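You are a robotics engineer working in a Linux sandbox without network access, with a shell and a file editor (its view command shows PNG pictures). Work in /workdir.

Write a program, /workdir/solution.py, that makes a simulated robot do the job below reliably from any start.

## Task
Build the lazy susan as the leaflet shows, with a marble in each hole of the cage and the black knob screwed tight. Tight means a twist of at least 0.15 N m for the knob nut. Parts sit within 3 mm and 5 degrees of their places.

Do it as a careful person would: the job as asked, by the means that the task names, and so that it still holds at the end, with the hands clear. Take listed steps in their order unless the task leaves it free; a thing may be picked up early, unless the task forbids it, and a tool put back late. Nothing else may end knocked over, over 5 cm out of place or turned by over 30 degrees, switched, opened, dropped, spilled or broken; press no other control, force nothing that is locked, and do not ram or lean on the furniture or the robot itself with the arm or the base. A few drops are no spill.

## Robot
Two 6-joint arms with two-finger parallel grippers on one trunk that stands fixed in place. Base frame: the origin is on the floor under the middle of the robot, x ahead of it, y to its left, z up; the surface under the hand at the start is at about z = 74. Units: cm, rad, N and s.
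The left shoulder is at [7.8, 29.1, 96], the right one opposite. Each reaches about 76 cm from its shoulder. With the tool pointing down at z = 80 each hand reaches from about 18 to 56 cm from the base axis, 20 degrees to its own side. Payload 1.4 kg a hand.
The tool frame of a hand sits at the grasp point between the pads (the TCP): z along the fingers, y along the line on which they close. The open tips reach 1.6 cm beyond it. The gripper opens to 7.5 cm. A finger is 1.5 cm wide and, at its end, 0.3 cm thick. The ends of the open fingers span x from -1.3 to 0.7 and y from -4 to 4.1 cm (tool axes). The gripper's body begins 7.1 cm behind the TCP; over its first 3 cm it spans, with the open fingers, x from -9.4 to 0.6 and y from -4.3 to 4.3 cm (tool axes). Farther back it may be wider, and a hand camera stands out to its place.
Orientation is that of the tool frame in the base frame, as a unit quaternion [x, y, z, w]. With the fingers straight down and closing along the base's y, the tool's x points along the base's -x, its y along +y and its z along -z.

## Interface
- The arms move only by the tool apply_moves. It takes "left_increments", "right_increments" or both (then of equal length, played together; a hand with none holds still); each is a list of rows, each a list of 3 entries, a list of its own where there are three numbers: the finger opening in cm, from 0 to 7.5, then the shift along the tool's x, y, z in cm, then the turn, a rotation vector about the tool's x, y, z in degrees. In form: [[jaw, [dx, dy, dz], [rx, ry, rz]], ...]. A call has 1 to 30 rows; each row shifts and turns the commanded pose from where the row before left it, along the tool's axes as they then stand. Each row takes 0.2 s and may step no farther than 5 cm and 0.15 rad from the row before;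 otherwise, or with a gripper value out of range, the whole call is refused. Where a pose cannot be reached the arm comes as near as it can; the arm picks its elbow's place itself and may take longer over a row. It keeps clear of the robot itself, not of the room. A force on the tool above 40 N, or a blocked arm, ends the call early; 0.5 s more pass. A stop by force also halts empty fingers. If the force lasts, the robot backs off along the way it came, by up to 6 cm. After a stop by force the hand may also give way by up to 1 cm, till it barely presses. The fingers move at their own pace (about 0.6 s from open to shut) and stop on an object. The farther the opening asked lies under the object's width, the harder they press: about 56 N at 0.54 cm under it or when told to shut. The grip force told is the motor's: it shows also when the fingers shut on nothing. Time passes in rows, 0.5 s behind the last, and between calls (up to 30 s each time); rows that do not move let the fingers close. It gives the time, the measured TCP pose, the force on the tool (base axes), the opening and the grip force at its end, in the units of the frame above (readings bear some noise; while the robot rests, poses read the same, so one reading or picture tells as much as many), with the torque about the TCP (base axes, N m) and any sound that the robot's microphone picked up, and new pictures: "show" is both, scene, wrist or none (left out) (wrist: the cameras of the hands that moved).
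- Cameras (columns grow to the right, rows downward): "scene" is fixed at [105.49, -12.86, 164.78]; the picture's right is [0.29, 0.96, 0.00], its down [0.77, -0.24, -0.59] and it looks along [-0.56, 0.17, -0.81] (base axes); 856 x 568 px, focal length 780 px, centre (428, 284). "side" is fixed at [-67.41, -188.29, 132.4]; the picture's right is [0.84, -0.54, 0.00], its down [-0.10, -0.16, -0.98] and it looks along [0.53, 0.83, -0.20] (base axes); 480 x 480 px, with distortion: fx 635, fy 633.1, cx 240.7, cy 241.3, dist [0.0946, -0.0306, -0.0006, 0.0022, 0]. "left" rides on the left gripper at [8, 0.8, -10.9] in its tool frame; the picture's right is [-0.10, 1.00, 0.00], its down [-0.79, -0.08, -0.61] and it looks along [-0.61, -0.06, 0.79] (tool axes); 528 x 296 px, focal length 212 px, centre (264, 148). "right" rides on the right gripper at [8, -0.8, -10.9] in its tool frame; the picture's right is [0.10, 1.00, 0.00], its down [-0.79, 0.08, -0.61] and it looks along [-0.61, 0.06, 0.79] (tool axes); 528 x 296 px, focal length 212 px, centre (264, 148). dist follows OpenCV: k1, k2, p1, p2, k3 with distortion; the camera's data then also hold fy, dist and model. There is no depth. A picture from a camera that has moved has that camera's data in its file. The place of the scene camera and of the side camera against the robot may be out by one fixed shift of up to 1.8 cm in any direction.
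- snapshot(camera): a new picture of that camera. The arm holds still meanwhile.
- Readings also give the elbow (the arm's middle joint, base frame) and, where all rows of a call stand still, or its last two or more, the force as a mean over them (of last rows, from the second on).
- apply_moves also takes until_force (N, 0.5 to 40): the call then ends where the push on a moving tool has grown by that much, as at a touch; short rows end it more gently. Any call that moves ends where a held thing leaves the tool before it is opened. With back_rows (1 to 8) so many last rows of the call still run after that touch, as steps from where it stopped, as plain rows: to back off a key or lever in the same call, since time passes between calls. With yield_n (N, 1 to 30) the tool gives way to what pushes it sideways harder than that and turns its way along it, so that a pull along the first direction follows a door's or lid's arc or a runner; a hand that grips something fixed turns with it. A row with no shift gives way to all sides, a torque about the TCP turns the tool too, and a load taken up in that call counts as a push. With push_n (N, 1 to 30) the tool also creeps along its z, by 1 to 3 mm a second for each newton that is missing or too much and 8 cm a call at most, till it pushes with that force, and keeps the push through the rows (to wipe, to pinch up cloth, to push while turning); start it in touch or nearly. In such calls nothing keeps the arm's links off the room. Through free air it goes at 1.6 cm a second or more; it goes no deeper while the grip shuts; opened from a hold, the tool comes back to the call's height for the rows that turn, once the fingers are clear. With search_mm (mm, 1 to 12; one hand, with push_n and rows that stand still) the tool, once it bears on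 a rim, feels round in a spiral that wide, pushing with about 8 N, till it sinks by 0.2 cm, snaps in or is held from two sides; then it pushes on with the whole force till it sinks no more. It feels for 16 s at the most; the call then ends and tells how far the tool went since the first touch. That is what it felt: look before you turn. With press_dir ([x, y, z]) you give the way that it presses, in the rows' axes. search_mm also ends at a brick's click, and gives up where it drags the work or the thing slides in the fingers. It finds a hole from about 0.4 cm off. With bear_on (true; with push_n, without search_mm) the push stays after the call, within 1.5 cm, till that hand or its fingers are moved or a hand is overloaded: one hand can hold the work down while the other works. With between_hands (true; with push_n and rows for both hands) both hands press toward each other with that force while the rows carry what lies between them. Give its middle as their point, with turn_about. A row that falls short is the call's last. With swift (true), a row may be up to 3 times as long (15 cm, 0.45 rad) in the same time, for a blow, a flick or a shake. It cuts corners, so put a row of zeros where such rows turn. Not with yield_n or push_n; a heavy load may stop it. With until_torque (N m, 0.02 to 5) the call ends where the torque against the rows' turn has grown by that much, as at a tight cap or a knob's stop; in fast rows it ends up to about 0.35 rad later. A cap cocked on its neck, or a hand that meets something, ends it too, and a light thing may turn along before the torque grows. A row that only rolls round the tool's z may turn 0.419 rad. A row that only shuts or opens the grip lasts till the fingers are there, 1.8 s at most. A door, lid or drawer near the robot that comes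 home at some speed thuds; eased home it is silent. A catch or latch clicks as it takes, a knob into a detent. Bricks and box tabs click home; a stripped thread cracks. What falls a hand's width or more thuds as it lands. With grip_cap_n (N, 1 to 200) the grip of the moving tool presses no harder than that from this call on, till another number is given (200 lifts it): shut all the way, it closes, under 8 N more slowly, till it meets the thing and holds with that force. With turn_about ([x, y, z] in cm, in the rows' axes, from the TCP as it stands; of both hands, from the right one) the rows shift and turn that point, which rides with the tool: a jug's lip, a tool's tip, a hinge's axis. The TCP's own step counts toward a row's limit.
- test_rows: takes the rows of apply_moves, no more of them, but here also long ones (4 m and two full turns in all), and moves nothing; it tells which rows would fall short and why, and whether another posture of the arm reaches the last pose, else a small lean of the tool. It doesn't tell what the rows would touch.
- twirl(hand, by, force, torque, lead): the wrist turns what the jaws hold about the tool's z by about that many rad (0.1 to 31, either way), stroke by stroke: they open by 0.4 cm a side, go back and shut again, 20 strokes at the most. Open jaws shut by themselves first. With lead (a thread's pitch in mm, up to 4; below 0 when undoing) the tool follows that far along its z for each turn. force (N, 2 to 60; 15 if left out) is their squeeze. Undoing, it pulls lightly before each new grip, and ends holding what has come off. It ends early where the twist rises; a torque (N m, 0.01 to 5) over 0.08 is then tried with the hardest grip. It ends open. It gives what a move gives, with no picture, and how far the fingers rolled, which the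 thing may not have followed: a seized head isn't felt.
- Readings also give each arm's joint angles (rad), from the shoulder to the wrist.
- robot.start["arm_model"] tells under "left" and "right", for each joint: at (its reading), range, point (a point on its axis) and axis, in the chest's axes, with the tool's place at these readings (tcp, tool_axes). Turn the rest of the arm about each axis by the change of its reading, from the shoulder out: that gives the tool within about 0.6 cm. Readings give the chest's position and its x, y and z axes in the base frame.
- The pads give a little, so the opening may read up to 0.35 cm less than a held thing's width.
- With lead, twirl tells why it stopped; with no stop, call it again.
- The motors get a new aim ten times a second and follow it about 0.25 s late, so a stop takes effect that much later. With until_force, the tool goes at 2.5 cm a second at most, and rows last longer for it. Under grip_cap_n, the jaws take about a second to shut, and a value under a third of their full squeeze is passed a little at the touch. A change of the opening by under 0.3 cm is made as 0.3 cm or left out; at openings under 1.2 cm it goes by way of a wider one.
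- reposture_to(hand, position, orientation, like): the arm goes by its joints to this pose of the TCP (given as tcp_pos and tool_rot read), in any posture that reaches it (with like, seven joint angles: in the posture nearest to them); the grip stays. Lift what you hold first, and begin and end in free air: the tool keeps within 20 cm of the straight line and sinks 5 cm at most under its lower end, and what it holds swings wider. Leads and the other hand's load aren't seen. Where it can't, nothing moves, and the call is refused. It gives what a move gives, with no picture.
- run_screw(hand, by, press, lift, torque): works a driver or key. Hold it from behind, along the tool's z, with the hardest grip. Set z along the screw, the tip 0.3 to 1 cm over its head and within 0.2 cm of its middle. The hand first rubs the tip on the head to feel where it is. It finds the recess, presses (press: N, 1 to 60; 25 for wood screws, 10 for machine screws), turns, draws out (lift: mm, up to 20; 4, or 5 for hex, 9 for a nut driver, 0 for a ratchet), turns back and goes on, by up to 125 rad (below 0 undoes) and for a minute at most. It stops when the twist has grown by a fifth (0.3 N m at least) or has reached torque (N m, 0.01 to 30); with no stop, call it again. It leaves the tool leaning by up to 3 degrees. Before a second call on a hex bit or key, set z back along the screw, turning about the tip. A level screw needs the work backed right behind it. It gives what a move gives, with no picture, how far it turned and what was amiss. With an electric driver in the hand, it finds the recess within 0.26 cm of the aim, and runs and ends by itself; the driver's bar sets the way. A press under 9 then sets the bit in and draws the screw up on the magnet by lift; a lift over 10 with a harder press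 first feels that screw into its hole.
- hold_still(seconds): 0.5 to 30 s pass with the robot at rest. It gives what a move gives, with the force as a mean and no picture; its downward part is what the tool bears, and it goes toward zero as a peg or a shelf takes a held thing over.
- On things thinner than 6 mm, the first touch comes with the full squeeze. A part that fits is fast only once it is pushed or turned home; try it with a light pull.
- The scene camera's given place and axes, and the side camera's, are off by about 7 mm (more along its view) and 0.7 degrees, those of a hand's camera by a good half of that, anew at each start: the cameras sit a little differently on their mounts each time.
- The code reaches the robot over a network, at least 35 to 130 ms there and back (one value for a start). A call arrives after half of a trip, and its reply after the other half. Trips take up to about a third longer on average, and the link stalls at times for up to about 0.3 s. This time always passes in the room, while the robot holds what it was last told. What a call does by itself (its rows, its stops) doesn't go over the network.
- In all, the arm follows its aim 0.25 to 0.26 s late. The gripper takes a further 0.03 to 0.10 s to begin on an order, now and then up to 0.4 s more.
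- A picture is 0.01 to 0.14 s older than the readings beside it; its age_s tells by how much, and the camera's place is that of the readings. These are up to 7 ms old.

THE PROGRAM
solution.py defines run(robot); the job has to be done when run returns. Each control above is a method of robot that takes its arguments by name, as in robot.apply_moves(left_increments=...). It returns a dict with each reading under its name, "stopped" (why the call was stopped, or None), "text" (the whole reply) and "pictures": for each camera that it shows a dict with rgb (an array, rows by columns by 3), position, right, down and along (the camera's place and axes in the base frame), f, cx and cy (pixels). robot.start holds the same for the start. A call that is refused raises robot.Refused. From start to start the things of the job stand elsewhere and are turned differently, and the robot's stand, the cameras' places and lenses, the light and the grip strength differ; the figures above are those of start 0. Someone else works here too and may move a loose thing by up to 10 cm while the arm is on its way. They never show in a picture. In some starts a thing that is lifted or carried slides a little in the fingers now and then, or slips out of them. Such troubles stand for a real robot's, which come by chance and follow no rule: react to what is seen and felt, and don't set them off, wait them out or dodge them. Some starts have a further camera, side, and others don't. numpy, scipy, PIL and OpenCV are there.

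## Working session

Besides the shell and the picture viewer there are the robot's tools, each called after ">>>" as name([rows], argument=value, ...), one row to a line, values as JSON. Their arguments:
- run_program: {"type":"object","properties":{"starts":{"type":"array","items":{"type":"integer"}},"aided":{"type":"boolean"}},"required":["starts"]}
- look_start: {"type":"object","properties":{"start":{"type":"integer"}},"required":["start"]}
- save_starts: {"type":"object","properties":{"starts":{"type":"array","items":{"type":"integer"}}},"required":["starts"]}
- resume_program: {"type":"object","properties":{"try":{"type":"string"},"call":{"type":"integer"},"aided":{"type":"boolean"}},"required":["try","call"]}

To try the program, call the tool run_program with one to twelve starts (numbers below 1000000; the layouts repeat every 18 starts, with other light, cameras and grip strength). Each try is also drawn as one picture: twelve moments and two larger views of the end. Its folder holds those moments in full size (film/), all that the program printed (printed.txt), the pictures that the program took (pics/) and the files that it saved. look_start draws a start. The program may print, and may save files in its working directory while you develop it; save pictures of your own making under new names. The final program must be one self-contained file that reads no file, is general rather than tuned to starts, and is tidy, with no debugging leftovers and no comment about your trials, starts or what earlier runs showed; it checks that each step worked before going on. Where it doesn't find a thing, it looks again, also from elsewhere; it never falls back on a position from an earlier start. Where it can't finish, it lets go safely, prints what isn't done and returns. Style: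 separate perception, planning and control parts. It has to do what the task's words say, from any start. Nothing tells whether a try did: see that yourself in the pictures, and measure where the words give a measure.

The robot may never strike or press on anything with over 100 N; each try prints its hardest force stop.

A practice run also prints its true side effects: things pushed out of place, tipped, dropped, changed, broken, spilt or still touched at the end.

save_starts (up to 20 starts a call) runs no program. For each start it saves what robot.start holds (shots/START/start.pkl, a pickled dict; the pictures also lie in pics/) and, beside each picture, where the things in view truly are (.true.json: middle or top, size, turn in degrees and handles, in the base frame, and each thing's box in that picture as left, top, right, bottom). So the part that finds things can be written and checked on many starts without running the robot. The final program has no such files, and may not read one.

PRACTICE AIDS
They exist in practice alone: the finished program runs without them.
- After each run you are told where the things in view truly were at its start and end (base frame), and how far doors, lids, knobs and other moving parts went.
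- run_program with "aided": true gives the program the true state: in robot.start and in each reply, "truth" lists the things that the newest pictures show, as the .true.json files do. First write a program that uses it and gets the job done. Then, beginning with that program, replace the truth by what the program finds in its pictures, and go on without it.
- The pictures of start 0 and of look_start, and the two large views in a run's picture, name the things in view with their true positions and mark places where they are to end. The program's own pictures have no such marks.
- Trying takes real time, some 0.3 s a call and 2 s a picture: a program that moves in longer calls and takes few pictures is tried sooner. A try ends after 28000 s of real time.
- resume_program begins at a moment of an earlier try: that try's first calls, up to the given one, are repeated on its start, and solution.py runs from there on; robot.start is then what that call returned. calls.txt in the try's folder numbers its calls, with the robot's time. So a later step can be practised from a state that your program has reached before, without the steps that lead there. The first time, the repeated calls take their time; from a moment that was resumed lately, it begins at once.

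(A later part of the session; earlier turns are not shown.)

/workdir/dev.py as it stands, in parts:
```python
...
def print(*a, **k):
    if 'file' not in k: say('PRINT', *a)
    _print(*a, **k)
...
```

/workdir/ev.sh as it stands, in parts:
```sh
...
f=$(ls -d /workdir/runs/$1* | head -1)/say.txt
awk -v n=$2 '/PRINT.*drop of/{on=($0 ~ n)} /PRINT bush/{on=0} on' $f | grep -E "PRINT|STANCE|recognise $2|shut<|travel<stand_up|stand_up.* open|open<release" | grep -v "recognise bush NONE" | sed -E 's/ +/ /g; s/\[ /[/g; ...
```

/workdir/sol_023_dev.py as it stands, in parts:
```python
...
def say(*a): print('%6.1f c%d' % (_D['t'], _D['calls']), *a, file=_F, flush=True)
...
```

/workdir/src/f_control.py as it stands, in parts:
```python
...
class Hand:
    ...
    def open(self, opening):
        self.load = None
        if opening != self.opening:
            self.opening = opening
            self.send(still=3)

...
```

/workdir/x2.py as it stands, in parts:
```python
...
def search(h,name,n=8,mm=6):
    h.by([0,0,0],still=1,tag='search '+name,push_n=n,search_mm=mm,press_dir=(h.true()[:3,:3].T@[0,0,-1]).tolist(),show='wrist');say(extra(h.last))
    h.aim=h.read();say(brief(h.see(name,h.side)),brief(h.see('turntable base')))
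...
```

>>> run_program(starts=[4014,4015,4016,4017,4018,4019,4020,4021,4022,4023,4024,4025])

```text
start 4014: the program ran to its end; ended at 1279 s after 794 calls; force stops 0; side effects: none; picture: runs/032_start4014/film.png
truly, at the start (base frame, cm): turntable base middle [58.5, 1.1, 78.8], turned 116.0 degrees; bush middle [65.5, -37.0, 77.3], turned -90.0 degrees; marble cage middle [62.0, -25.0, 75.6], turned -90.0 degrees; marble middle [39.0, -21.0, 75.1], turned -37.0 degrees; marble middle [50.5, -24.8, 75.9], turned 180.0 degrees; marble middle [46.9, -29.3, 76.2], turned 177.0 degrees; marble middle [46.4, -8.0, 75.1], turned -118.0 degrees; marble middle [45.7, -20.0, 75.9], turned 170.0 degrees; marble middle [37.2, -30.7, 75.1], turned 83.0 degrees; turntable top middle [54.4, 31.0, 76.2], turned -80.0 degrees; thick washer middle [58.0, -37.0, 75.0], turned -90.0 degrees; knob nut middle [44.1, -36.5, 76.6], turned 71.0 degrees; turntable tray middle [54.4, 31.0, 74.7], turned -80.0 degrees; yellow t-shirt middle [51.7, -58.6, 76.3], its own corners (two of the hem, then the upper outer ends) [[53.7, -67.5, 74.2], [59.6, -60.5, 75.5], [60.5, -53.1, 75.1], [41.6, -62.1, 74.1]], the middle of its top edge [55.0, -47.9, 75.4], 24% lying open; marble tray middle [56.5, -28.5, 75.0], turned -90.0 degrees
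truly, at the end (base frame, cm): turntable base middle [31.9, -1.0, 78.8], turned 109.0 degrees; bush middle [32.0, -1.0, 78.7], turned -35.0 degrees; marble cage middle [32.0, -0.9, 77.0], turned -52.0 degrees; marble middle [28.2, 4.0, 77.1], turned 0.0 degrees; marble middle [25.8, -1.9, 77.1], turned 174.0 degrees; marble middle [29.7, -6.7, 77.1], turned -131.0 degrees; marble middle [38.1, -0.2, 77.1], turned -114.0 degrees; marble middle [35.8, -5.9, 77.1], turned 172.0 degrees; marble middle [34.4, 4.9, 77.1], turned 149.0 degrees; turntable top middle [32.0, -0.9, 79.8], turned -140.0 degrees; thick washer middle [31.9, -1.1, 81.9], turned -41.0 degrees; knob nut middle [31.9, -1.0, 84.4], turned 101.0 degrees; turntable tray middle [54.4, 31.0, 74.7], turned -80.0 degrees; marble tray middle [56.5, -28.5, 75.0], turned -90.0 degrees; yellow t-shirt middle [51.7, -58.6, 76.3], its own corners (two of the hem, then the upper outer ends) [[53.7, -67.5, 74.2], [59.6, -60.5, 75.5], [60.5, -53.1, 75.1], [41.6, -62.1, 74.1]], the middle of its top edge [55.0, -47.9, 75.4], 24% lying open
Trying again: the washer is no longer where it was.
The lazy susan is built.

start 4015: the program ran to its end; ended at 1300 s after 756 calls; force stops 0; side effects: none; picture: runs/032_start4015/film.png
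truly, at the start (base frame, cm): turntable base middle [57.0, -15.5, 78.8], turned -13.0 degrees; bush middle [65.5, -52.0, 77.3], turned -90.0 degrees; marble cage middle [62.0, -40.0, 75.6], turned -90.0 degrees; marble middle [46.5, -34.7, 76.2], turned 140.0 degrees; marble middle [50.5, -39.8, 75.9], turned 180.0 degrees; marble middle [26.8, -47.5, 75.1], turned -53.0 degrees; marble middle [39.6, -31.2, 75.1], turned 158.0 degrees; marble middle [27.0, -34.2, 75.1], turned 49.0 degrees; marble middle [45.6, -46.5, 76.2], turned 98.0 degrees; turntable top middle [54.4, 12.7, 76.2], turned -94.0 degrees; thick washer middle [58.0, -52.0, 75.0], turned -90.0 degrees; knob nut middle [41.5, -57.1, 76.0], turned 119.0 degrees; turntable tray middle [54.4, 12.7, 74.7], turned -94.0 degrees; marble tray middle [56.5, -43.5, 75.0], turned -90.0 degrees; yellow t-shirt middle [51.7, -73.7, 76.3], its own corners (two of the hem, then the upper outer ends) [[53.7, -82.5, 74.2], [59.6, -75.5, 75.5], [60.5, -68.1, 75.1], [41.6, -77.1, 74.1]], the middle of its top edge [55.0, -62.9, 75.4], 24% lying open
truly, at the end (base frame, cm): turntable base middle [30.9, -5.2, 78.8], turned -18.0 degrees; bush middle [30.9, -5.2, 78.7], turned -32.0 degrees; marble cage middle [30.9, -5.1, 77.0], turned -38.0 degrees; marble middle [25.2, -7.5, 77.1], turned 132.0 degrees; marble middle [30.0, -11.4, 77.1], turned 176.0 degrees; marble middle [31.8, 1.2, 77.1], turned 32.0 degrees; marble middle [36.7, -2.7, 77.1], turned -162.0 degrees; marble middle [35.9, -8.9, 77.1], turned 92.0 degrees; marble middle [26.0, -1.2, 77.1], turned 172.0 degrees; turntable top middle [31.0, -5.2, 79.8], turned -135.0 degrees; thick washer middle [30.9, -5.2, 81.9], turned -26.0 degrees; knob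 nut middle [30.9, -5.2, 84.4], turned -83.0 degrees; marble tray middle [56.5, -43.5, 75.0], turned -90.0 degrees; turntable tray middle [54.4, 12.7, 74.7], turned -94.0 degrees
The lazy susan is built.

start 4016: the program ran to its end; ended at 1208 s after 724 calls; force stops 0; side effects: none; picture: runs/032_start4016/film.png
truly, at the start (base frame, cm): turntable base middle [54.6, -2.6, 78.8], turned 75.0 degrees; bush middle [65.5, -42.0, 77.3], turned -90.0 degrees; marble cage middle [62.0, -30.0, 75.6], turned -90.0 degrees; marble middle [50.5, -29.8, 75.9], turned 26.0 degrees; marble middle [34.3, -21.1, 75.1], turned 138.0 degrees; marble middle [44.0, -36.3, 76.2], turned -2.0 degrees; marble middle [45.7, -25.0, 75.9], turned 180.0 degrees; marble middle [45.7, -29.8, 75.9], turned 60.0 degrees; marble middle [43.9, -42.3, 75.7], turned -169.0 degrees; turntable top middle [54.3, 26.8, 76.2], turned -84.0 degrees; thick washer middle [58.0, -42.0, 75.0], turned -90.0 degrees; knob nut middle [25.7, -32.9, 76.0], turned -84.0 degrees; turntable tray middle [54.3, 26.8, 74.7], turned -84.0 degrees; yellow t-shirt middle [51.7, -63.7, 76.3], its own corners (two of the hem, then the upper outer ends) [[53.7, -72.5, 74.2], [59.6, -65.5, 75.5], [60.5, -58.1, 75.1], [41.6, -67.1, 74.1]], the middle of its top edge [55.0, -52.9, 75.4], 24% lying open; marble tray middle [56.5, -33.5, 75.0], turned -90.0 degrees
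truly, at the end (base frame, cm): turntable base middle [30.0, 1.1, 78.8], turned 80.0 degrees; bush middle [30.0, 1.1, 78.7], turned -27.0 degrees; marble cage middle [30.1, 1.2, 77.0], turned -39.0 degrees; marble middle [34.9, -2.6, 77.1], turned 68.0 degrees; marble middle [24.4, -1.1, 77.1], turned 142.0 degrees; marble middle [29.2, -5.0, 77.1], turned 91.0 degrees; marble middle [35.9, 3.5, 77.1], turned -171.0 degrees; marble middle [31.0, 7.3, 77.1], turned 156.0 degrees; marble middle [25.3, 5.1, 77.1], turned -96.0 degrees; turntable top middle [30.0, 1.1, 79.8], turned -131.0 degrees; thick washer middle [30.1, 1.1, 81.9], turned -25.0 degrees; knob nut middle [30.0, 1.1, 84.4], turned -6.0 degrees; turntable tray middle [54.3, 26.8, 74.7], turned -84.0 degrees; marble tray middle [56.5, -33.5, 75.0], turned -90.0 degrees
truly, parts that move: brown carton back bottom flap turns from 90 (shut) to 0 (open) degrees: 0 at the start, 0 to 0 on the way, 0 at the end; brown carton left bottom flap turns from 90 (shut) to 0 (open) degrees: 0 at the start, 0 to 0 on the way, 0 at the end; brown carton front bottom flap turns from 90 (shut) to 0 (open) degrees: 0 at the start, 0 to 0 on the way, 0 at the end
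The lazy susan is built.

start 4017: the program ran to its end; ended at 1243 s after 753 calls; force stops 1, the hardest at 45 N; side effects: none; picture: runs/032_start4017/film.png
truly, at the start (base frame, cm): turntable base middle [54.8, 4.0, 78.8], turned -92.0 degrees; bush middle [65.5, -32.0, 77.3], turned -90.0 degrees; marble cage middle [62.0, -20.0, 75.6], turned -90.0 degrees; marble middle [48.3, -6.1, 75.1], turned 22.0 degrees; marble middle [39.0, -21.1, 75.1], turned 83.0 degrees; marble middle [34.7, -27.4, 75.1], turned 162.0 degrees; marble middle [49.8, -20.2, 76.2], turned -67.0 degrees; marble middle [45.7, -19.8, 75.9], turned 180.0 degrees; marble middle [52.0, -31.4, 75.7], turned 81.0 degrees; turntable top middle [54.9, 34.2, 76.2], turned -90.0 degrees; thick washer middle [58.0, -32.0, 75.0], turned -90.0 degrees; knob nut middle [43.8, -31.5, 76.6], turned -10.0 degrees; yellow t-shirt middle [51.7, -53.7, 76.3], its own corners (two of the hem, then the upper outer ends) [[53.7, -62.5, 74.2], [59.6, -55.5, 75.5], [60.5, -48.1, 75.1], [41.6, -57.1, 74.1]], the middle of its top edge [55.0, -42.9, 75.4], 24% lying open; turntable tray middle [54.9, 34.2, 74.7], turned -90.0 degrees
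truly, at the end (base frame, cm): turntable base middle [30.8, -0.7, 78.8], turned -97.0 degrees; bush middle [30.8, -0.7, 78.7], turned -42.0 degrees; marble cage middle [30.8, -0.6, 77.0], turned -56.0 degrees; marble middle [33.6, 4.8, 77.1], turned 98.0 degrees; marble middle [27.5, 4.4, 77.1], turned 123.0 degrees; marble middle [37.1, -0.3, 77.1], turned -164.0 degrees; marble middle [24.6, -1.0, 77.1], turned -5.0 degrees; marble middle [34.2, -5.9, 77.1], turned -171.0 degrees; marble middle [28.2, -6.2, 77.1], turned 164.0 degrees; turntable top middle [30.8, -0.7, 79.8], turned -153.0 degrees; thick washer middle [30.8, -0.7, 81.9], turned -57.0 degrees; knob nut middle [30.8, -0.7, 84.4], turned 29.0 degrees; turntable tray middle [54.9, 34.2, 74.7], turned -90.0 degrees; marble tray middle [56.5, -23.5, 75.0], turned -90.0 degrees; yellow t-shirt middle [51.7, -53.7, 76.3], its own corners (two of the hem, then the upper outer ends) [[53.7, -62.5, 74.2], [59.6, -55.5, 75.5], [60.5, -48.1, 75.1], [41.6, -57.1, 74.1]], the middle of its top edge [55.0, -42.9, 75.4], 24% lying open
The lazy susan is built.

start 4018: the program ran to its end; ended at 1303 s after 809 calls; force stops 0; side effects: none; picture: runs/032_start4018/film.png
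truly, at the start (base frame, cm): turntable base middle [57.5, -4.9, 78.8], turned -87.0 degrees; bush middle [65.5, -42.0, 77.3], turned -90.0 degrees; marble cage middle [62.0, -30.0, 75.6], turned -90.0 degrees; marble middle [50.5, -25.0, 75.9], turned 180.0 degrees; marble middle [50.5, -29.8, 75.9], turned 180.0 degrees; marble middle [31.3, -34.4, 75.1], turned -133.0 degrees; marble middle [39.7, -28.3, 75.1], turned 171.0 degrees; marble middle [45.7, -25.0, 75.9], turned 17.0 degrees; marble middle [48.2, -47.4, 75.1], turned 77.0 degrees; turntable top middle [54.9, 27.2, 76.2], turned -84.0 degrees; thick washer middle [58.0, -42.0, 75.0], turned -90.0 degrees; knob nut middle [43.9, -39.1, 76.6], turned -5.0 degrees; turntable tray middle [54.9, 27.2, 74.7], turned -84.0 degrees; yellow t-shirt middle [51.7, -63.7, 76.3], its own corners (two of the hem, then the upper outer ends) [[53.7, -72.5, 74.2], [59.6, -65.5, 75.5], [60.5, -58.1, 75.1], [41.6, -67.1, 74.1]], the middle of its top edge [55.0, -52.9, 75.4], 24% lying open
truly, at the end (base frame, cm): turntable base middle [29.0, -1.3, 78.8], turned -86.0 degrees; bush middle [29.1, -1.2, 78.7], turned -29.0 degrees; marble cage middle [29.1, -1.2, 77.0], turned -40.0 degrees; marble middle [35.1, 0.9, 77.1], turned -171.0 degrees; marble middle [33.9, -5.2, 77.1], turned -140.0 degrees; marble middle [24.5, 2.8, 77.1], turned -66.0 degrees; marble middle [28.0, -7.3, 77.1], turned -118.0 degrees; marble middle [30.2, 4.9, 77.1], turned 31.0 degrees; marble middle [23.4, -3.3, 77.1], turned -152.0 degrees; turntable top middle [29.1, -1.3, 79.8], turned -131.0 degrees; thick washer middle [29.1, -1.3, 81.9], turned -28.0 degrees; knob nut middle [29.0, -1.3, 84.4], turned 29.0 degrees; turntable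 tray middle [54.9, 27.1, 74.7], turned -84.0 degrees; marble tray middle [56.5, -33.5, 75.0], turned -90.0 degrees; yellow t-shirt middle [51.7, -63.7, 76.3], its own corners (two of the hem, then the upper outer ends) [[53.7, -72.5, 74.2], [59.6, -65.5, 75.5], [60.5, -58.1, 75.1], [41.6, -67.1, 74.1]], the middle of its top edge [55.0, -52.9, 75.4], 24% lying open
The lazy susan is built.

start 4019: the program ran to its end; ended at 1282 s after 735 calls; force stops 0; side effects: none; picture: runs/032_start4019/film.png
truly, at the start (base frame, cm): turntable base middle [50.6, -5.1, 78.8], turned 15.0 degrees; bush middle [65.5, -47.0, 77.3], turned -90.0 degrees; marble cage middle [62.0, -35.0, 75.6], turned -90.0 degrees; marble middle [39.6, -36.8, 75.1], turned 2.0 degrees; marble middle [50.5, -34.8, 75.9], turned 180.0 degrees; marble middle [52.1, -47.8, 75.7], turned -16.0 degrees; marble middle [40.2, -31.6, 75.1], turned -56.0 degrees; marble middle [50.9, -28.6, 76.2], turned -11.0 degrees; marble middle [45.8, -48.2, 75.7], turned -53.0 degrees; turntable top middle [54.7, 23.6, 76.2], turned -94.0 degrees; thick washer middle [58.0, -47.0, 75.0], turned -90.0 degrees; knob nut middle [23.6, -38.8, 76.0], turned 166.0 degrees; turntable tray middle [54.7, 23.6, 74.7], turned -94.0 degrees; yellow t-shirt middle [51.7, -68.7, 76.3], its own corners (two of the hem, then the upper outer ends) [[53.7, -77.5, 74.2], [59.6, -70.5, 75.5], [60.5, -63.1, 75.1], [41.6, -72.1, 74.1]], the middle of its top edge [55.0, -57.9, 75.4], 24% lying open
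truly, at the end (base frame, cm): turntable base middle [30.1, 0.3, 78.8], turned 14.0 degrees; bush middle [30.1, 0.3, 78.7], turned -23.0 degrees; marble cage middle [30.2, 0.4, 77.0], turned -29.0 degrees; marble middle [24.7, 3.4, 77.1], turned 75.0 degrees; marble middle [30.3, -5.7, 77.1], turned -154.0 degrees; marble middle [35.5, -2.6, 77.1], turned -22.0 degrees; marble middle [24.8, -2.8, 77.1], turned -13.0 degrees; marble middle [35.5, 3.7, 77.1], turned 127.0 degrees; marble middle [30.0, 6.6, 77.1], turned 73.0 degrees; turntable top middle [30.2, 0.3, 79.8], turned -126.0 degrees; thick washer middle [30.1, 0.3, 81.9], turned -21.0 degrees; knob nut middle [30.1, 0.3, 84.4], turned -97.0 degrees; marble tray middle [56.5, -38.6, 75.0], turned -90.0 degrees; turntable tray middle [54.7, 23.6, 74.7], turned -94.0 degrees
The lazy susan is built.

start 4020: the program ran to its end; ended at 1191 s after 706 calls; force stops 0; side effects: none; picture: runs/032_start4020/film.png
truly, at the start (base frame, cm): turntable base middle [48.9, -0.5, 78.8], turned 87.0 degrees; bush middle [65.5, -37.0, 77.3], turned -90.0 degrees; marble cage middle [62.0, -25.0, 75.6], turned -90.0 degrees; marble middle [47.2, -18.4, 76.2], turned 60.0 degrees; marble middle [39.5, -24.5, 75.1], turned 52.0 degrees; marble middle [43.7, -33.7, 75.7], turned -77.0 degrees; marble middle [39.4, -16.9, 75.1], turned -1.0 degrees; marble middle [45.7, -24.8, 75.9], turned -180.0 degrees; marble middle [50.9, -38.8, 75.7], turned 109.0 degrees; turntable top middle [54.4, 31.2, 76.2], turned -94.0 degrees; thick washer middle [58.0, -37.0, 75.0], turned -90.0 degrees; knob nut middle [36.1, -42.3, 76.0], turned -118.0 degrees; yellow t-shirt middle [51.7, -58.6, 76.3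], its own corners (two of the hem, then the upper outer ends) [[53.7, -67.5, 74.2], [59.6, -60.5, 75.5], [60.5, -53.1, 75.1], [41.6, -62.1, 74.1]], the middle of its top edge [55.0, -47.9, 75.4], 24% lying open; turntable tray middle [54.4, 31.2, 74.7], turned -94.0 degrees; marble tray middle [56.5, -28.5, 75.0], turned -90.0 degrees
truly, at the end (base frame, cm): turntable base middle [30.0, -0.7, 78.8], turned 88.0 degrees; bush middle [30.1, -0.7, 78.7], turned -29.0 degrees; marble cage middle [30.1, -0.7, 77.0], turned -45.0 degrees; marble middle [25.7, 3.8, 77.1], turned 104.0 degrees; marble middle [28.4, -6.6, 77.1], turned 74.0 degrees; marble middle [24.0, -2.3, 77.1], turned 62.0 degrees; marble middle [31.7, 5.3, 77.1], turned 122.0 degrees; marble middle [36.2, 0.9, 77.1], turned -143.0 degrees; marble middle [34.6, -5.1, 77.1], turned 71.0 degrees; turntable top middle [30.1, -0.7, 79.8], turned -148.0 degrees; thick washer middle [30.0, -0.7, 81.9], turned -32.0 degrees; knob nut middle [30.0, -0.7, 84.4], turned -22.0 degrees; turntable tray middle [54.4, 31.2, 74.7], turned -94.0 degrees; marble tray middle [56.5, -28.5, 75.0], turned -90.0 degrees; yellow t-shirt middle [51.7, -58.6, 76.3], its own corners (two of the hem, then the upper outer ends) [[53.7, -67.5, 74.2], [59.6, -60.5, 75.5], [60.5, -53.1, 75.1], [41.6, -62.1, 74.1]], the middle of its top edge [55.0, -47.9, 75.4], 24% lying open
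The lazy susan is built.

start 4021: the program ran to its end; ended at 1280 s after 742 calls; force stops 0; side effects: none; picture: runs/032_start4021/film.png
truly, at the start (base frame, cm): turntable base middle [59.2, 4.8, 78.8], turned -167.0 degrees; bush middle [65.5, -32.0, 77.3], turned -90.0 degrees; marble cage middle [62.0, -20.0, 75.6], turned -90.0 degrees; marble middle [50.5, -15.0, 75.9], turned 180.0 degrees; marble middle [50.5, -19.8, 75.9], turned 180.0 degrees; marble middle [50.5, -24.6, 75.9], turned 180.0 degrees; marble middle [46.0, -12.9, 76.2], turned -93.0 degrees; marble middle [39.3, -19.2, 75.1], turned 152.0 degrees; marble middle [39.5, -24.1, 75.1], turned -76.0 degrees; turntable top middle [56.7, 34.6, 76.2], turned -89.0 degrees; thick washer middle [58.0, -32.0, 75.0], turned -90.0 degrees; knob nut middle [45.8, -32.3, 76.6], turned 3.0 degrees; yellow t-shirt middle [51.7, -53.7, 76.3], its own corners (two of the hem, then the upper outer ends) [[53.7, -62.5, 74.2], [59.6, -55.5, 75.5], [60.5, -48.1, 75.1], [41.6, -57.1, 74.1]], the middle of its top edge [55.0, -42.9, 75.4], 24% lying open; turntable tray middle [56.7, 34.6, 74.7], turned -89.0 degrees; marble tray middle [56.5, -23.5, 75.0], turned -90.0 degrees
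truly, at the end (base frame, cm): turntable base middle [31.2, 0.0, 78.8], turned -171.0 degrees; bush middle [31.2, 0.1, 78.7], turned -40.0 degrees; marble cage middle [31.3, 0.1, 77.1], turned -56.0 degrees; marble middle [34.7, -5.1, 77.1], turned 167.0 degrees; marble middle [37.5, 0.4, 77.1], turned -149.0 degrees; marble middle [27.8, 5.3, 77.1], turned -177.0 degrees; marble middle [34.1, 5.7, 77.1], turned -127.0 degrees; marble middle [25.0, -0.3, 77.1], turned -122.0 degrees; marble middle [28.4, -5.5, 77.1], turned -25.0 degrees; turntable top middle [31.2, 0.1, 79.8], turned -150.0 degrees; thick washer middle [31.2, 0.0, 81.9], turned -57.0 degrees; knob nut middle [31.2, 0.0, 84.4], turned 12.0 degrees; turntable tray middle [56.7, 34.6, 74.7], turned -89.0 degrees; marble tray middle [56.5, -23.5, 75.0], turned -90.0 degrees; yellow t-shirt middle [51.7, -53.7, 76.3], its own corners (two of the hem, then the upper outer ends) [[53.7, -62.5, 74.2], [59.6, -55.5, 75.5], [60.5, -48.1, 75.1], [41.6, -57.1, 74.1]], the middle of its top edge [55.0, -42.9, 75.4], 24% lying open
The lazy susan is built.

start 4022: the program ran to its end; ended at 1309 s after 746 calls; force stops 0; side effects: none; picture: runs/032_start4022/film.png
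truly, at the start (base frame, cm): turntable base middle [52.0, 1.0, 78.8], turned 101.0 degrees; bush middle [65.5, -37.0, 77.3], turned -90.0 degrees; marble cage middle [62.0, -25.0, 75.6], turned -90.0 degrees; marble middle [44.0, -22.4, 76.2], turned 0.0 degrees; marble middle [39.1, -24.8, 75.1], turned 130.0 degrees; marble middle [52.4, -38.7, 75.7], turned -9.0 degrees; marble middle [39.5, -19.7, 75.1], turned 46.0 degrees; marble middle [48.5, -24.4, 76.2], turned 165.0 degrees; marble middle [36.0, -29.8, 75.1], turned 53.0 degrees; turntable top middle [54.1, 27.3, 76.2], turned -90.0 degrees; thick washer middle [58.0, -37.0, 75.0], turned -90.0 degrees; knob nut middle [34.5, -36.4, 76.0], turned 99.0 degrees; turntable tray middle [54.1, 27.3, 74.7], turned -90.0 degrees; yellow t-shirt middle [51.7, -58.6, 76.3], its own corners (two of the hem, then the upper outer ends) [[53.7, -67.5, 74.2], [59.6, -60.5, 75.5], [60.5, -53.1, 75.1], [41.6, -62.1, 74.1]], the middle of its top edge [55.0, -47.9, 75.4], 24% lying open; marble tray middle [56.5, -28.5, 75.0], turned -90.0 degrees
truly, at the end (base frame, cm): turntable base middle [30.2, -1.8, 78.8], turned 100.0 degrees; bush middle [30.2, -1.8, 78.7], turned -33.0 degrees; marble cage middle [30.2, -1.7, 77.0], turned -46.0 degrees; marble middle [25.9, 2.8, 77.1], turned 47.0 degrees; marble middle [36.3, -0.2, 77.1], turned 163.0 degrees; marble middle [24.1, -3.2, 77.1], turned -5.0 degrees; marble middle [28.4, -7.8, 77.1], turned -166.0 degrees; marble middle [34.6, -6.2, 77.1], turned -149.0 degrees; marble middle [31.8, 4.3, 77.1], turned 80.0 degrees; turntable top middle [30.2, -1.7, 79.8], turned -141.0 degrees; thick washer middle [30.2, -1.8, 81.9], turned -33.0 degrees; knob nut middle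 [30.2, -1.8, 84.4], turned 178.0 degrees; turntable tray middle [54.1, 27.3, 74.7], turned -90.0 degrees; marble tray middle [56.5, -28.5, 75.0], turned -90.0 degrees; yellow t-shirt middle [51.7, -58.6, 76.3], its own corners (two of the hem, then the upper outer ends) [[53.7, -67.5, 74.2], [59.6, -60.5, 75.5], [60.5, -53.1, 75.1], [41.6, -62.1, 74.1]], the middle of its top edge [55.0, -47.9, 75.4], 24% lying open
Trying again: the fingers met something beside the marble.
The lazy susan is built.

start 4023: the program ran to its end; ended at 1200 s after 708 calls; force stops 0; side effects: none; picture: runs/032_start4023/film.png
truly, at the start (base frame, cm): turntable base middle [57.3, -5.7, 78.8], turned 22.0 degrees; bush middle [65.5, -42.0, 77.3], turned -90.0 degrees; marble cage middle [62.0, -30.0, 75.6], turned -90.0 degrees; marble middle [46.0, -23.4, 76.2], turned 63.0 degrees; marble middle [51.0, -28.8, 76.2], turned -160.0 degrees; marble middle [39.2, -32.5, 75.1], turned -87.0 degrees; marble middle [39.5, -20.1, 75.1], turned 41.0 degrees; marble middle [45.7, -29.8, 75.9], turned 180.0 degrees; marble middle [50.5, -38.6, 75.7], turned -68.0 degrees; turntable top middle [55.4, 22.1, 76.2], turned -85.0 degrees; thick washer middle [58.0, -42.0, 75.0], turned -90.0 degrees; knob nut middle [44.6, -47.2, 76.0], turned -59.0 degrees; turntable tray middle [55.4, 22.1, 74.7], turned -85.0 degrees; yellow t-shirt middle [51.7, -63.7, 76.3], its own corners (two of the hem, then the upper outer ends) [[53.7, -72.5, 74.2], [59.6, -65.5, 75.5], [60.5, -58.1, 75.1], [41.6, -67.1, 74.1]], the middle of its top edge [55.0, -52.9, 75.4], 24% lying open; marble tray middle [56.5, -33.5, 75.0], turned -90.0 degrees
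truly, at the end (base frame, cm): turntable base middle [31.5, -0.7, 78.8], turned 20.0 degrees; bush middle [31.5, -0.6, 78.7], turned -30.0 degrees; marble cage middle [31.5, -0.6, 77.0], turned -42.0 degrees; marble middle [27.0, 3.6, 77.1], turned 30.0 degrees; marble middle [36.1, -4.8, 77.1], turned 179.0 degrees; marble middle [37.5, 1.4, 77.1], turned -38.0 degrees; marble middle [32.8, 5.5, 77.1], turned 77.0 degrees; marble middle [25.6, -2.4, 77.1], turned -157.0 degrees; marble middle [30.2, -6.7, 77.1], turned 91.0 degrees; turntable top middle [31.5, -0.7, 79.8], turned -126.0 degrees; thick washer middle [31.5, -0.6, 81.9], turned -29.0 degrees; knob nut middle [31.5, -0.7, 84.4], turned 18.0 degrees; marble tray middle [56.5, -33.5, 75.0], turned -90.0 degrees; turntable tray middle [55.4, 22.1, 74.7], turned -85.0 degrees; yellow t-shirt middle [51.7, -63.7, 76.3], its own corners (two of the hem, then the upper outer ends) [[53.7, -72.5, 74.2], [59.6, -65.5, 75.5], [60.5, -58.1, 75.1], [41.6, -67.1, 74.1]], the middle of its top edge [55.0, -52.9, 75.4], 24% lying open
The lazy susan is built.

start 4024: the program ran to its end; ended at 1287 s after 713 calls; force stops 0; side effects: none; picture: runs/032_start4024/film.png
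truly, at the start (base frame, cm): turntable base middle [47.4, -6.3, 78.8], turned -161.0 degrees; bush middle [65.5, -42.0, 77.3], turned -90.0 degrees; marble cage middle [62.0, -30.0, 75.6], turned -90.0 degrees; marble middle [50.5, -25.0, 75.9], turned 180.0 degrees; marble middle [36.2, -21.3, 75.1], turned 49.0 degrees; marble middle [39.3, -40.2, 75.1], turned 164.0 degrees; marble middle [39.2, -27.2, 75.1], turned -65.0 degrees; marble middle [48.6, -29.2, 76.2], turned 110.0 degrees; marble middle [50.5, -34.6, 75.9], turned 27.0 degrees; turntable top middle [55.1, 27.1, 76.2], turned -88.0 degrees; thick washer middle [58.0, -42.0, 75.0], turned -90.0 degrees; knob nut middle [51.0, -44.0, 76.6], turned 149.0 degrees; turntable tray middle [55.1, 27.1, 74.7], turned -88.0 degrees; yellow t-shirt middle [51.7, -63.7, 76.3], its own corners (two of the hem, then the upper outer ends) [[53.7, -72.5, 74.2], [59.6, -65.5, 75.5], [60.5, -58.1, 75.1], [41.6, -67.1, 74.1]], the middle of its top edge [55.0, -52.9, 75.4], 24% lying open; marble tray middle [56.5, -33.5, 75.0], turned -90.0 degrees
truly, at the end (base frame, cm): turntable base middle [30.2, 1.5, 78.8], turned -162.0 degrees; bush middle [30.2, 1.5, 78.7], turned -27.0 degrees; marble cage middle [30.2, 1.6, 77.0], turned -37.0 degrees; marble middle [31.0, 7.8, 77.1], turned -160.0 degrees; marble middle [25.3, 5.4, 77.1], turned 105.0 degrees; marble middle [29.4, -4.6, 77.1], turned -97.0 degrees; marble middle [35.9, 4.0, 77.1], turned -21.0 degrees; marble middle [35.2, -2.1, 77.1], turned 153.0 degrees; marble middle [24.5, -1.0, 77.1], turned -11.0 degrees; turntable top middle [30.2, 1.6, 79.8], turned -135.0 degrees; thick washer middle [30.2, 1.5, 81.9], turned -23.0 degrees; knob nut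 middle [30.2, 1.5, 84.4], turned -121.0 degrees; marble tray middle [56.5, -33.5, 75.0], turned -90.0 degrees; turntable tray middle [55.2, 27.1, 74.7], turned -88.0 degrees
The lazy susan is built.

start 4025: the program ran to its end; ended at 1242 s after 721 calls; force stops 0; side effects: none; picture: runs/032_start4025/film.png
truly, at the start (base frame, cm): turntable base middle [58.7, -8.1, 78.8], turned 95.0 degrees; bush middle [65.5, -42.0, 77.3], turned -90.0 degrees; marble cage middle [62.0, -30.0, 75.6], turned -90.0 degrees; marble middle [49.7, -32.4, 76.2], turned -30.0 degrees; marble middle [45.2, -25.9, 76.2], turned 49.0 degrees; marble middle [51.5, -52.0, 75.1], turned -167.0 degrees; marble middle [39.1, -29.1, 75.1], turned -67.0 degrees; marble middle [39.4, -22.9, 75.1], turned 82.0 degrees; marble middle [31.5, -45.2, 75.1], turned -135.0 degrees; turntable top middle [54.0, 25.2, 76.2], turned -89.0 degrees; thick washer middle [58.0, -42.0, 75.0], turned -90.0 degrees; knob nut middle [39.6, -39.2, 76.0], turned -1.0 degrees; turntable tray middle [54.0, 25.2, 74.7], turned -89.0 degrees; marble tray middle [56.5, -33.5, 75.0], turned -90.0 degrees
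truly, at the end (base frame, cm): turntable base middle [31.2, 0.5, 78.8], turned 96.0 degrees; bush middle [31.2, 0.5, 78.7], turned -25.0 degrees; marble cage middle [31.3, 0.6, 77.0], turned -39.0 degrees; marble middle [30.3, -5.5, 77.1], turned -11.0 degrees; marble middle [37.0, 2.9, 77.1], turned 91.0 degrees; marble middle [25.4, -1.7, 77.1], turned -95.0 degrees; marble middle [36.0, -3.3, 77.1], turned -25.0 degrees; marble middle [26.4, 4.4, 77.1], turned 130.0 degrees; marble middle [32.2, 6.7, 77.1], turned -47.0 degrees; turntable top middle [31.2, 0.5, 79.8], turned -134.0 degrees; thick washer middle [31.2, 0.5, 81.9], turned -25.0 degrees; knob nut middle [31.2, 0.5, 84.4], turned 70.0 degrees; marble tray middle [56.5, -33.5, 75.0], turned -90.0 degrees; turntable tray middle [54.0, 25.2, 74.7], turned -89.0 degrees; yellow t-shirt middle [51.7, -63.6, 76.3], its own corners (two of the hem, then the upper outer ends) [[53.7, -72.5, 74.2], [59.6, -65.5, 75.5], [60.5, -58.1, 75.1], [41.6, -67.1, 74.1]], the middle of its top edge [55.3, -53.0, 75.5], 24% lying open
The lazy susan is built.
```

View /workdir/runs/032_start4017/film.png

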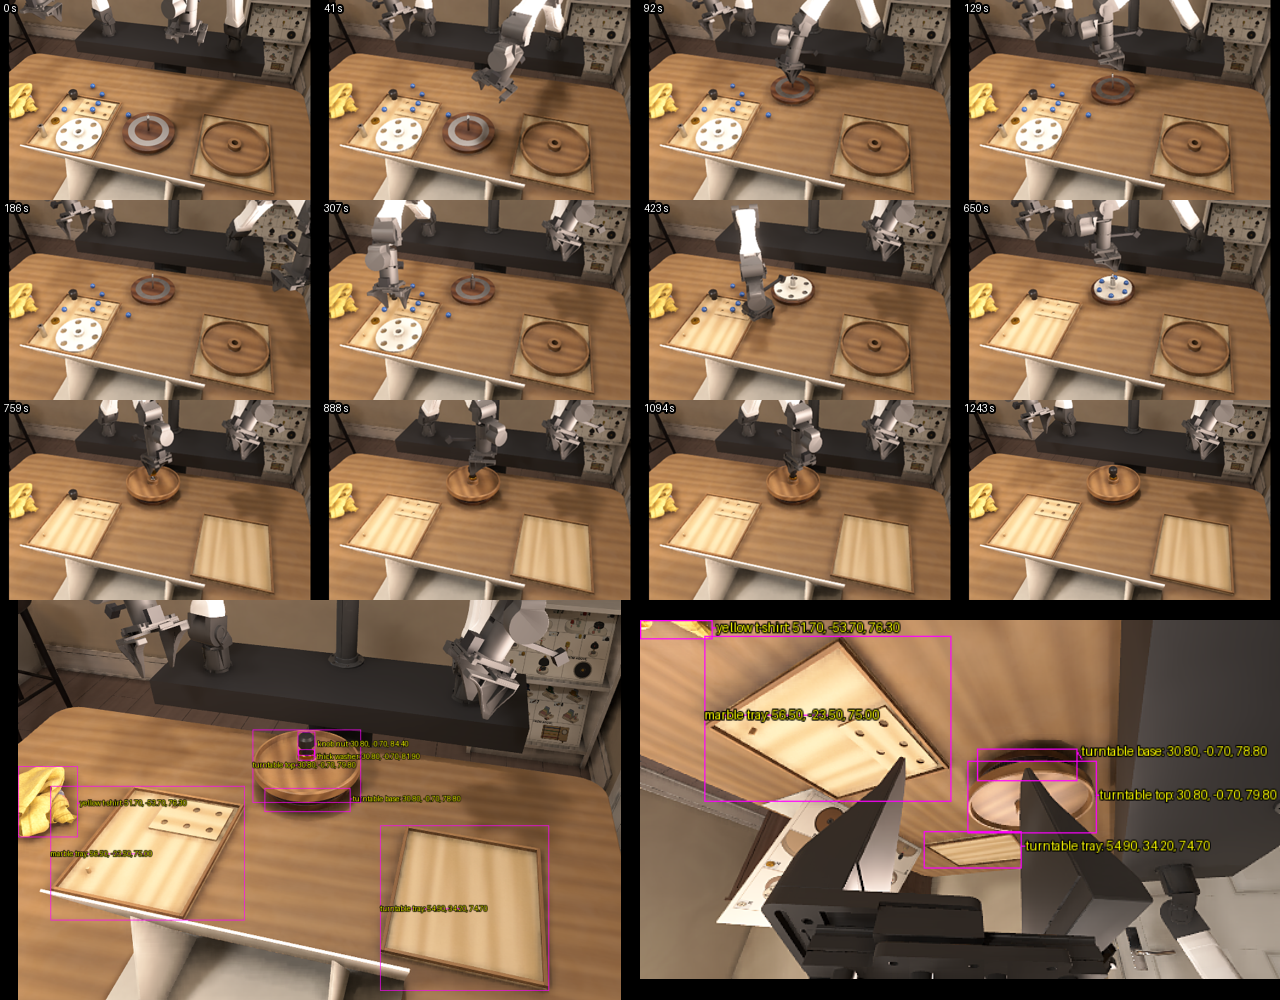

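```bash
cd /workdir; ls runs/032_start4017 | head -20; head -c 600 runs/032_start4017/calls.txt; echo; grep -n -i -E "stop|force" runs/032_start4017/calls.txt | cut -c1-260 | head
```

```text
calls.txt
film
film.png
pics
printed.txt
solution.py
1 3.0 s apply_moves
2 6.1 s apply_moves
3 9.8 s apply_moves
4 10.6 s apply_moves
5 13.8 s apply_moves
6 14.5 s apply_moves
7 19.7 s apply_moves
8 20.5 s apply_moves
9 23.9 s apply_moves
10 24.7 s apply_moves
11 27.9 s apply_moves
12 31.2 s apply_moves
13 32.0 s apply_moves
14 34.9 s apply_moves
15 35.6 s apply_moves
16 38.2 s apply_moves
17 38.9 s apply_moves
18 41.5 s apply_moves
19 42.2 s apply_moves
20 44.3 s apply_moves
21 45.1 s apply_moves
22 47.2 s apply_moves
23 48.0 s apply_moves
24 50.5 s apply_moves
25 51.2 s apply_moves
26 53.5 s apply_moves
27 54.2 s apply_moves
28 57.0 s apply_mo
```

```bash
cd /workdir; f=$(ls -d runs/026_start2019)/say.txt; grep -n -B4 -A5 -E "EXTRA.*(force|N )" $f | grep -v "stops so far: 0" | sed -E 's/ +/ /g; s/\[ /[/g; s/stops so far.*//' | cut -c1-230 | head -30; for d in runs/0{2[3-9],3[01]}*; do [ -f $d/say.txt ] && grep -E "EXTRA" $d/say.txt | grep -i -E "force (on|limit|above)|blocked" | head -2 | sed "s|^|$d |" | cut -c1-200; done | head
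```

```text
621- 661.9 c386 . l advance<grasp<fetch n 4 p [53.68 33.97 78.37] yt 5 7 lag [-0.21 -0.14 0.16] F [-5.9 -0.8 1.9] Tz -0.04 w 6.49 
622- 663.2 c387 . l advance<grasp<fetch n 3 p [53.79 34.02 77.87] yt 5 7 lag [-0.16 -0.12 0.16] F [-8.4 -1.2 2.1] Tz -0.07 w 6.49 
623- 664.6 c388 . l shut<grasp<fetch n 3 p [53.8 34.02 77.76] yt 5 7 lag [-0.15 -0.12 0.05] F [-7.3 -0.4 0.6] Tz -0.1 w 4.33 
624- 665.4 c389 . l move<fetch<attempt n 6 p [53.62 34.31 77.79] yt 5 7 lag [-0.33 0.19 -2.44] F [2.3 2.2 1.2] Tz 0.01 w 4.36 
625: 665.4 c389 EXTRA 
626- 665.4 c389 PRINT Trying again: the left arm stopped: stopped in row 1 (left hand): the force on the tool passed its limit at 49 N (the readings are from after the stop); the commanded pose is now the measured one.
627- 667.9 c390 . l travel<put_back<let_go n 9 p [53.74 34.06 80.39] yt 5 7 lag [-0.06 0.05 0.13] F [-2.1 -0.8 -0.7] Tz -0.06 w 4.31 
628- 667.9 c390 EXTRA 
629- 669.1 c391 . l advance<put_back<let_go n 3 p [53.83 34.05 79.76] yt 5 7 lag [-0.01 0.07 -0. ] F [-6.8 -0.4 -3.2] Tz -0.01 w 4.31 
630- 669.1 c391 EXTRA 
--
1497-1325.5 c782 EXTRA 
1498-1328.4 c783 . r shut<regrip_knob<screw_knob n 3 p [31.18 0.31 86.23] yt 86 1 lag [0.36 -0.22 0.01] F [4.1 6.2 5.4] Tz 0.04 w 3.32 
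1499-1328.4 c783 EXTRA 
1500-1330.2 c784 . r stroke<screw_knob<repeat n 8 p [31.24 0.32 86.26] yt 69 1 lag [0.37 -0.11 0.05] F [-0.9 -0.3 -0.6] Tz -0.16 w 3.32 
1501:1330.2 c784 EXTRA 
1502-1331.4 c785 . r stroke<screw_knob<repeat n 3 p [31.32 0.26 86.24] yt 69 1 lag [0.11 -0.02 0.02] F [3.9 6.3 4.3] Tz 0.06 w 3.32 
1503-1331.4 c785 EXTRA 
1504-1332.6 c786 . r stroke<screw_knob<repeat n 3 p [31.31 0.27 86.24] yt 69 1 lag [0.22 -0.03 0.03] F [5.4 5.6 3.9] Tz 0.3 w 3.32 
1505-1332.6 c786 EXTRA 
1506-1333.9 c787 . r stroke<screw_knob<repeat n 3 p [31.26 0.29 86.24] yt 68 1 lag [0.27 -0.02 0.05] F [0.3 -1.8 1. ] Tz 0.52 w 3.32 
runs/024_start1010  334.7 c194 EXTRA stops so far: 1, the hardest at 42 N | stopped in row 3 (right hand): the force on the tool passed its limit at 42 N (the readings are from after the stop); the co
runs/024_start1016  353.1 c207 EXTRA stops so far: 1, the hardest at 40 N | stopped in row 3 (right hand): the force on the tool passed its limit at 40 N (the readings are from after the stop); the co
runs/026_start2019  665.4 c389 EXTRA stops so far: 1, the hardest at 49 N | stopped in row 1 (left hand): the force on the tool passed its limit at 49 N (the readings are from after the stop); the com
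runs/030_start3010  518.1 c230 EXTRA the left forearm leant on something, up to 43 N | hardest press of base, trunk or arm so far: 42 N | stopped in row 11 (left hand): the arm was blocked (forearm on
runs/030_start3010  756.9 c324 EXTRA the left forearm leant on something, up to 43 N | hardest press of base, trunk or arm so far: 42 N | stopped in row 10 (left hand): the arm was blocked (forearm on
runs/030_start3016  412.4 c185 EXTRA the left forearm leant on something, up to 15 N | stopped in row 25 (left hand): the force on the tool passed its limit at 40 N (the readings are from after the st
runs/030_start3016  580.0 c250 EXTRA the left forearm leant on something, up to 17 N | stopped in row 11 (left hand): the arm was blocked (forearm on something outside); the commanded pose is now the 
runs/030_start3017  612.3 c271 EXTRA the left forearm leant on something, up to 43 N | hardest press of base, trunk or arm so far: 40 N | stopped in row 26 (left hand): the arm was blocked (forearm on
```

```bash
cd /workdir; for d in runs/0{2[3-8],31}*; do [ -f $d/say.txt ] && grep -E "EXTRA" $d/say.txt | sed -E 's/.*EXTRA //' | tr '|' '\n' | grep -v -E "stops so far|^ *$" | sed -E 's/-?[0-9]+(\.[0-9]+)?/N/g; s/^ +//' | cut -c1-110 | sort -u; done | sort | uniq -c | sort -rn | head -24; cat runs/032*/printed.txt | sort | uniq -c
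```

```text
     49 stopped in row N (right hand): the torque grew by the amount asked; the commanded pose is now the measured one
      8 heard: thud
      6 stopped in row N (right hand): the held thing left the tool; the commanded pose is now the measured one
      5 right hand out of reach, approached as far as the arm can: row N (row N: the arm can't take that pose from thi
      3 right hand out of reach, approached as far as the arm can: row N (row N: the arm would meet the robot's body; 
      2 stopped in row N (right hand): the force on the tool passed its limit at N N (the readings are from after the 
      1 stopped in row N (left hand): the held thing left the tool; the commanded pose is now the measured one
      1 stopped in row N (left hand): the force on the tool passed its limit at N N (the readings are from after the s
     12 The lazy susan is built.
      1 Trying again: the fingers met something beside the marble.
      1 Trying again: the washer is no longer where it was.
```

```bash
cd /workdir; python - <<'EOF'
import glob,re,numpy as np
T=[]
for d in sorted(glob.glob('runs/02[3-8]*')):
    try: L=[l for l in open(d+'/say.txt') if 'stroke<' in l and ' Tz ' in l]
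    except: continue
    if not L: continue
    tz=np.array([float(re.search(r' Tz (\S+)',l).group(1)) for l in L])
    T.append((tz[-1],np.median(tz),tz.max(),np.sort(tz[:-8])[-1]))
T=np.array(T);print(len(T));print(np.percentile(T,[0,10,50,90,100],axis=0).round(2))
EOF
ls runs/032_start4014/pics | wc -l; ls runs/032_start4014/pics | sed -n '1,4p'
```

```text
55
[[0.44 0.06 0.44 0.09]
 [0.46 0.07 0.46 0.11]
 [0.52 0.08 0.52 0.13]
 [0.6  0.09 0.6  0.14]
 [0.67 0.1  0.67 0.28]]
246
000_left.json
000_left.png
000_right.json
000_right.png
```

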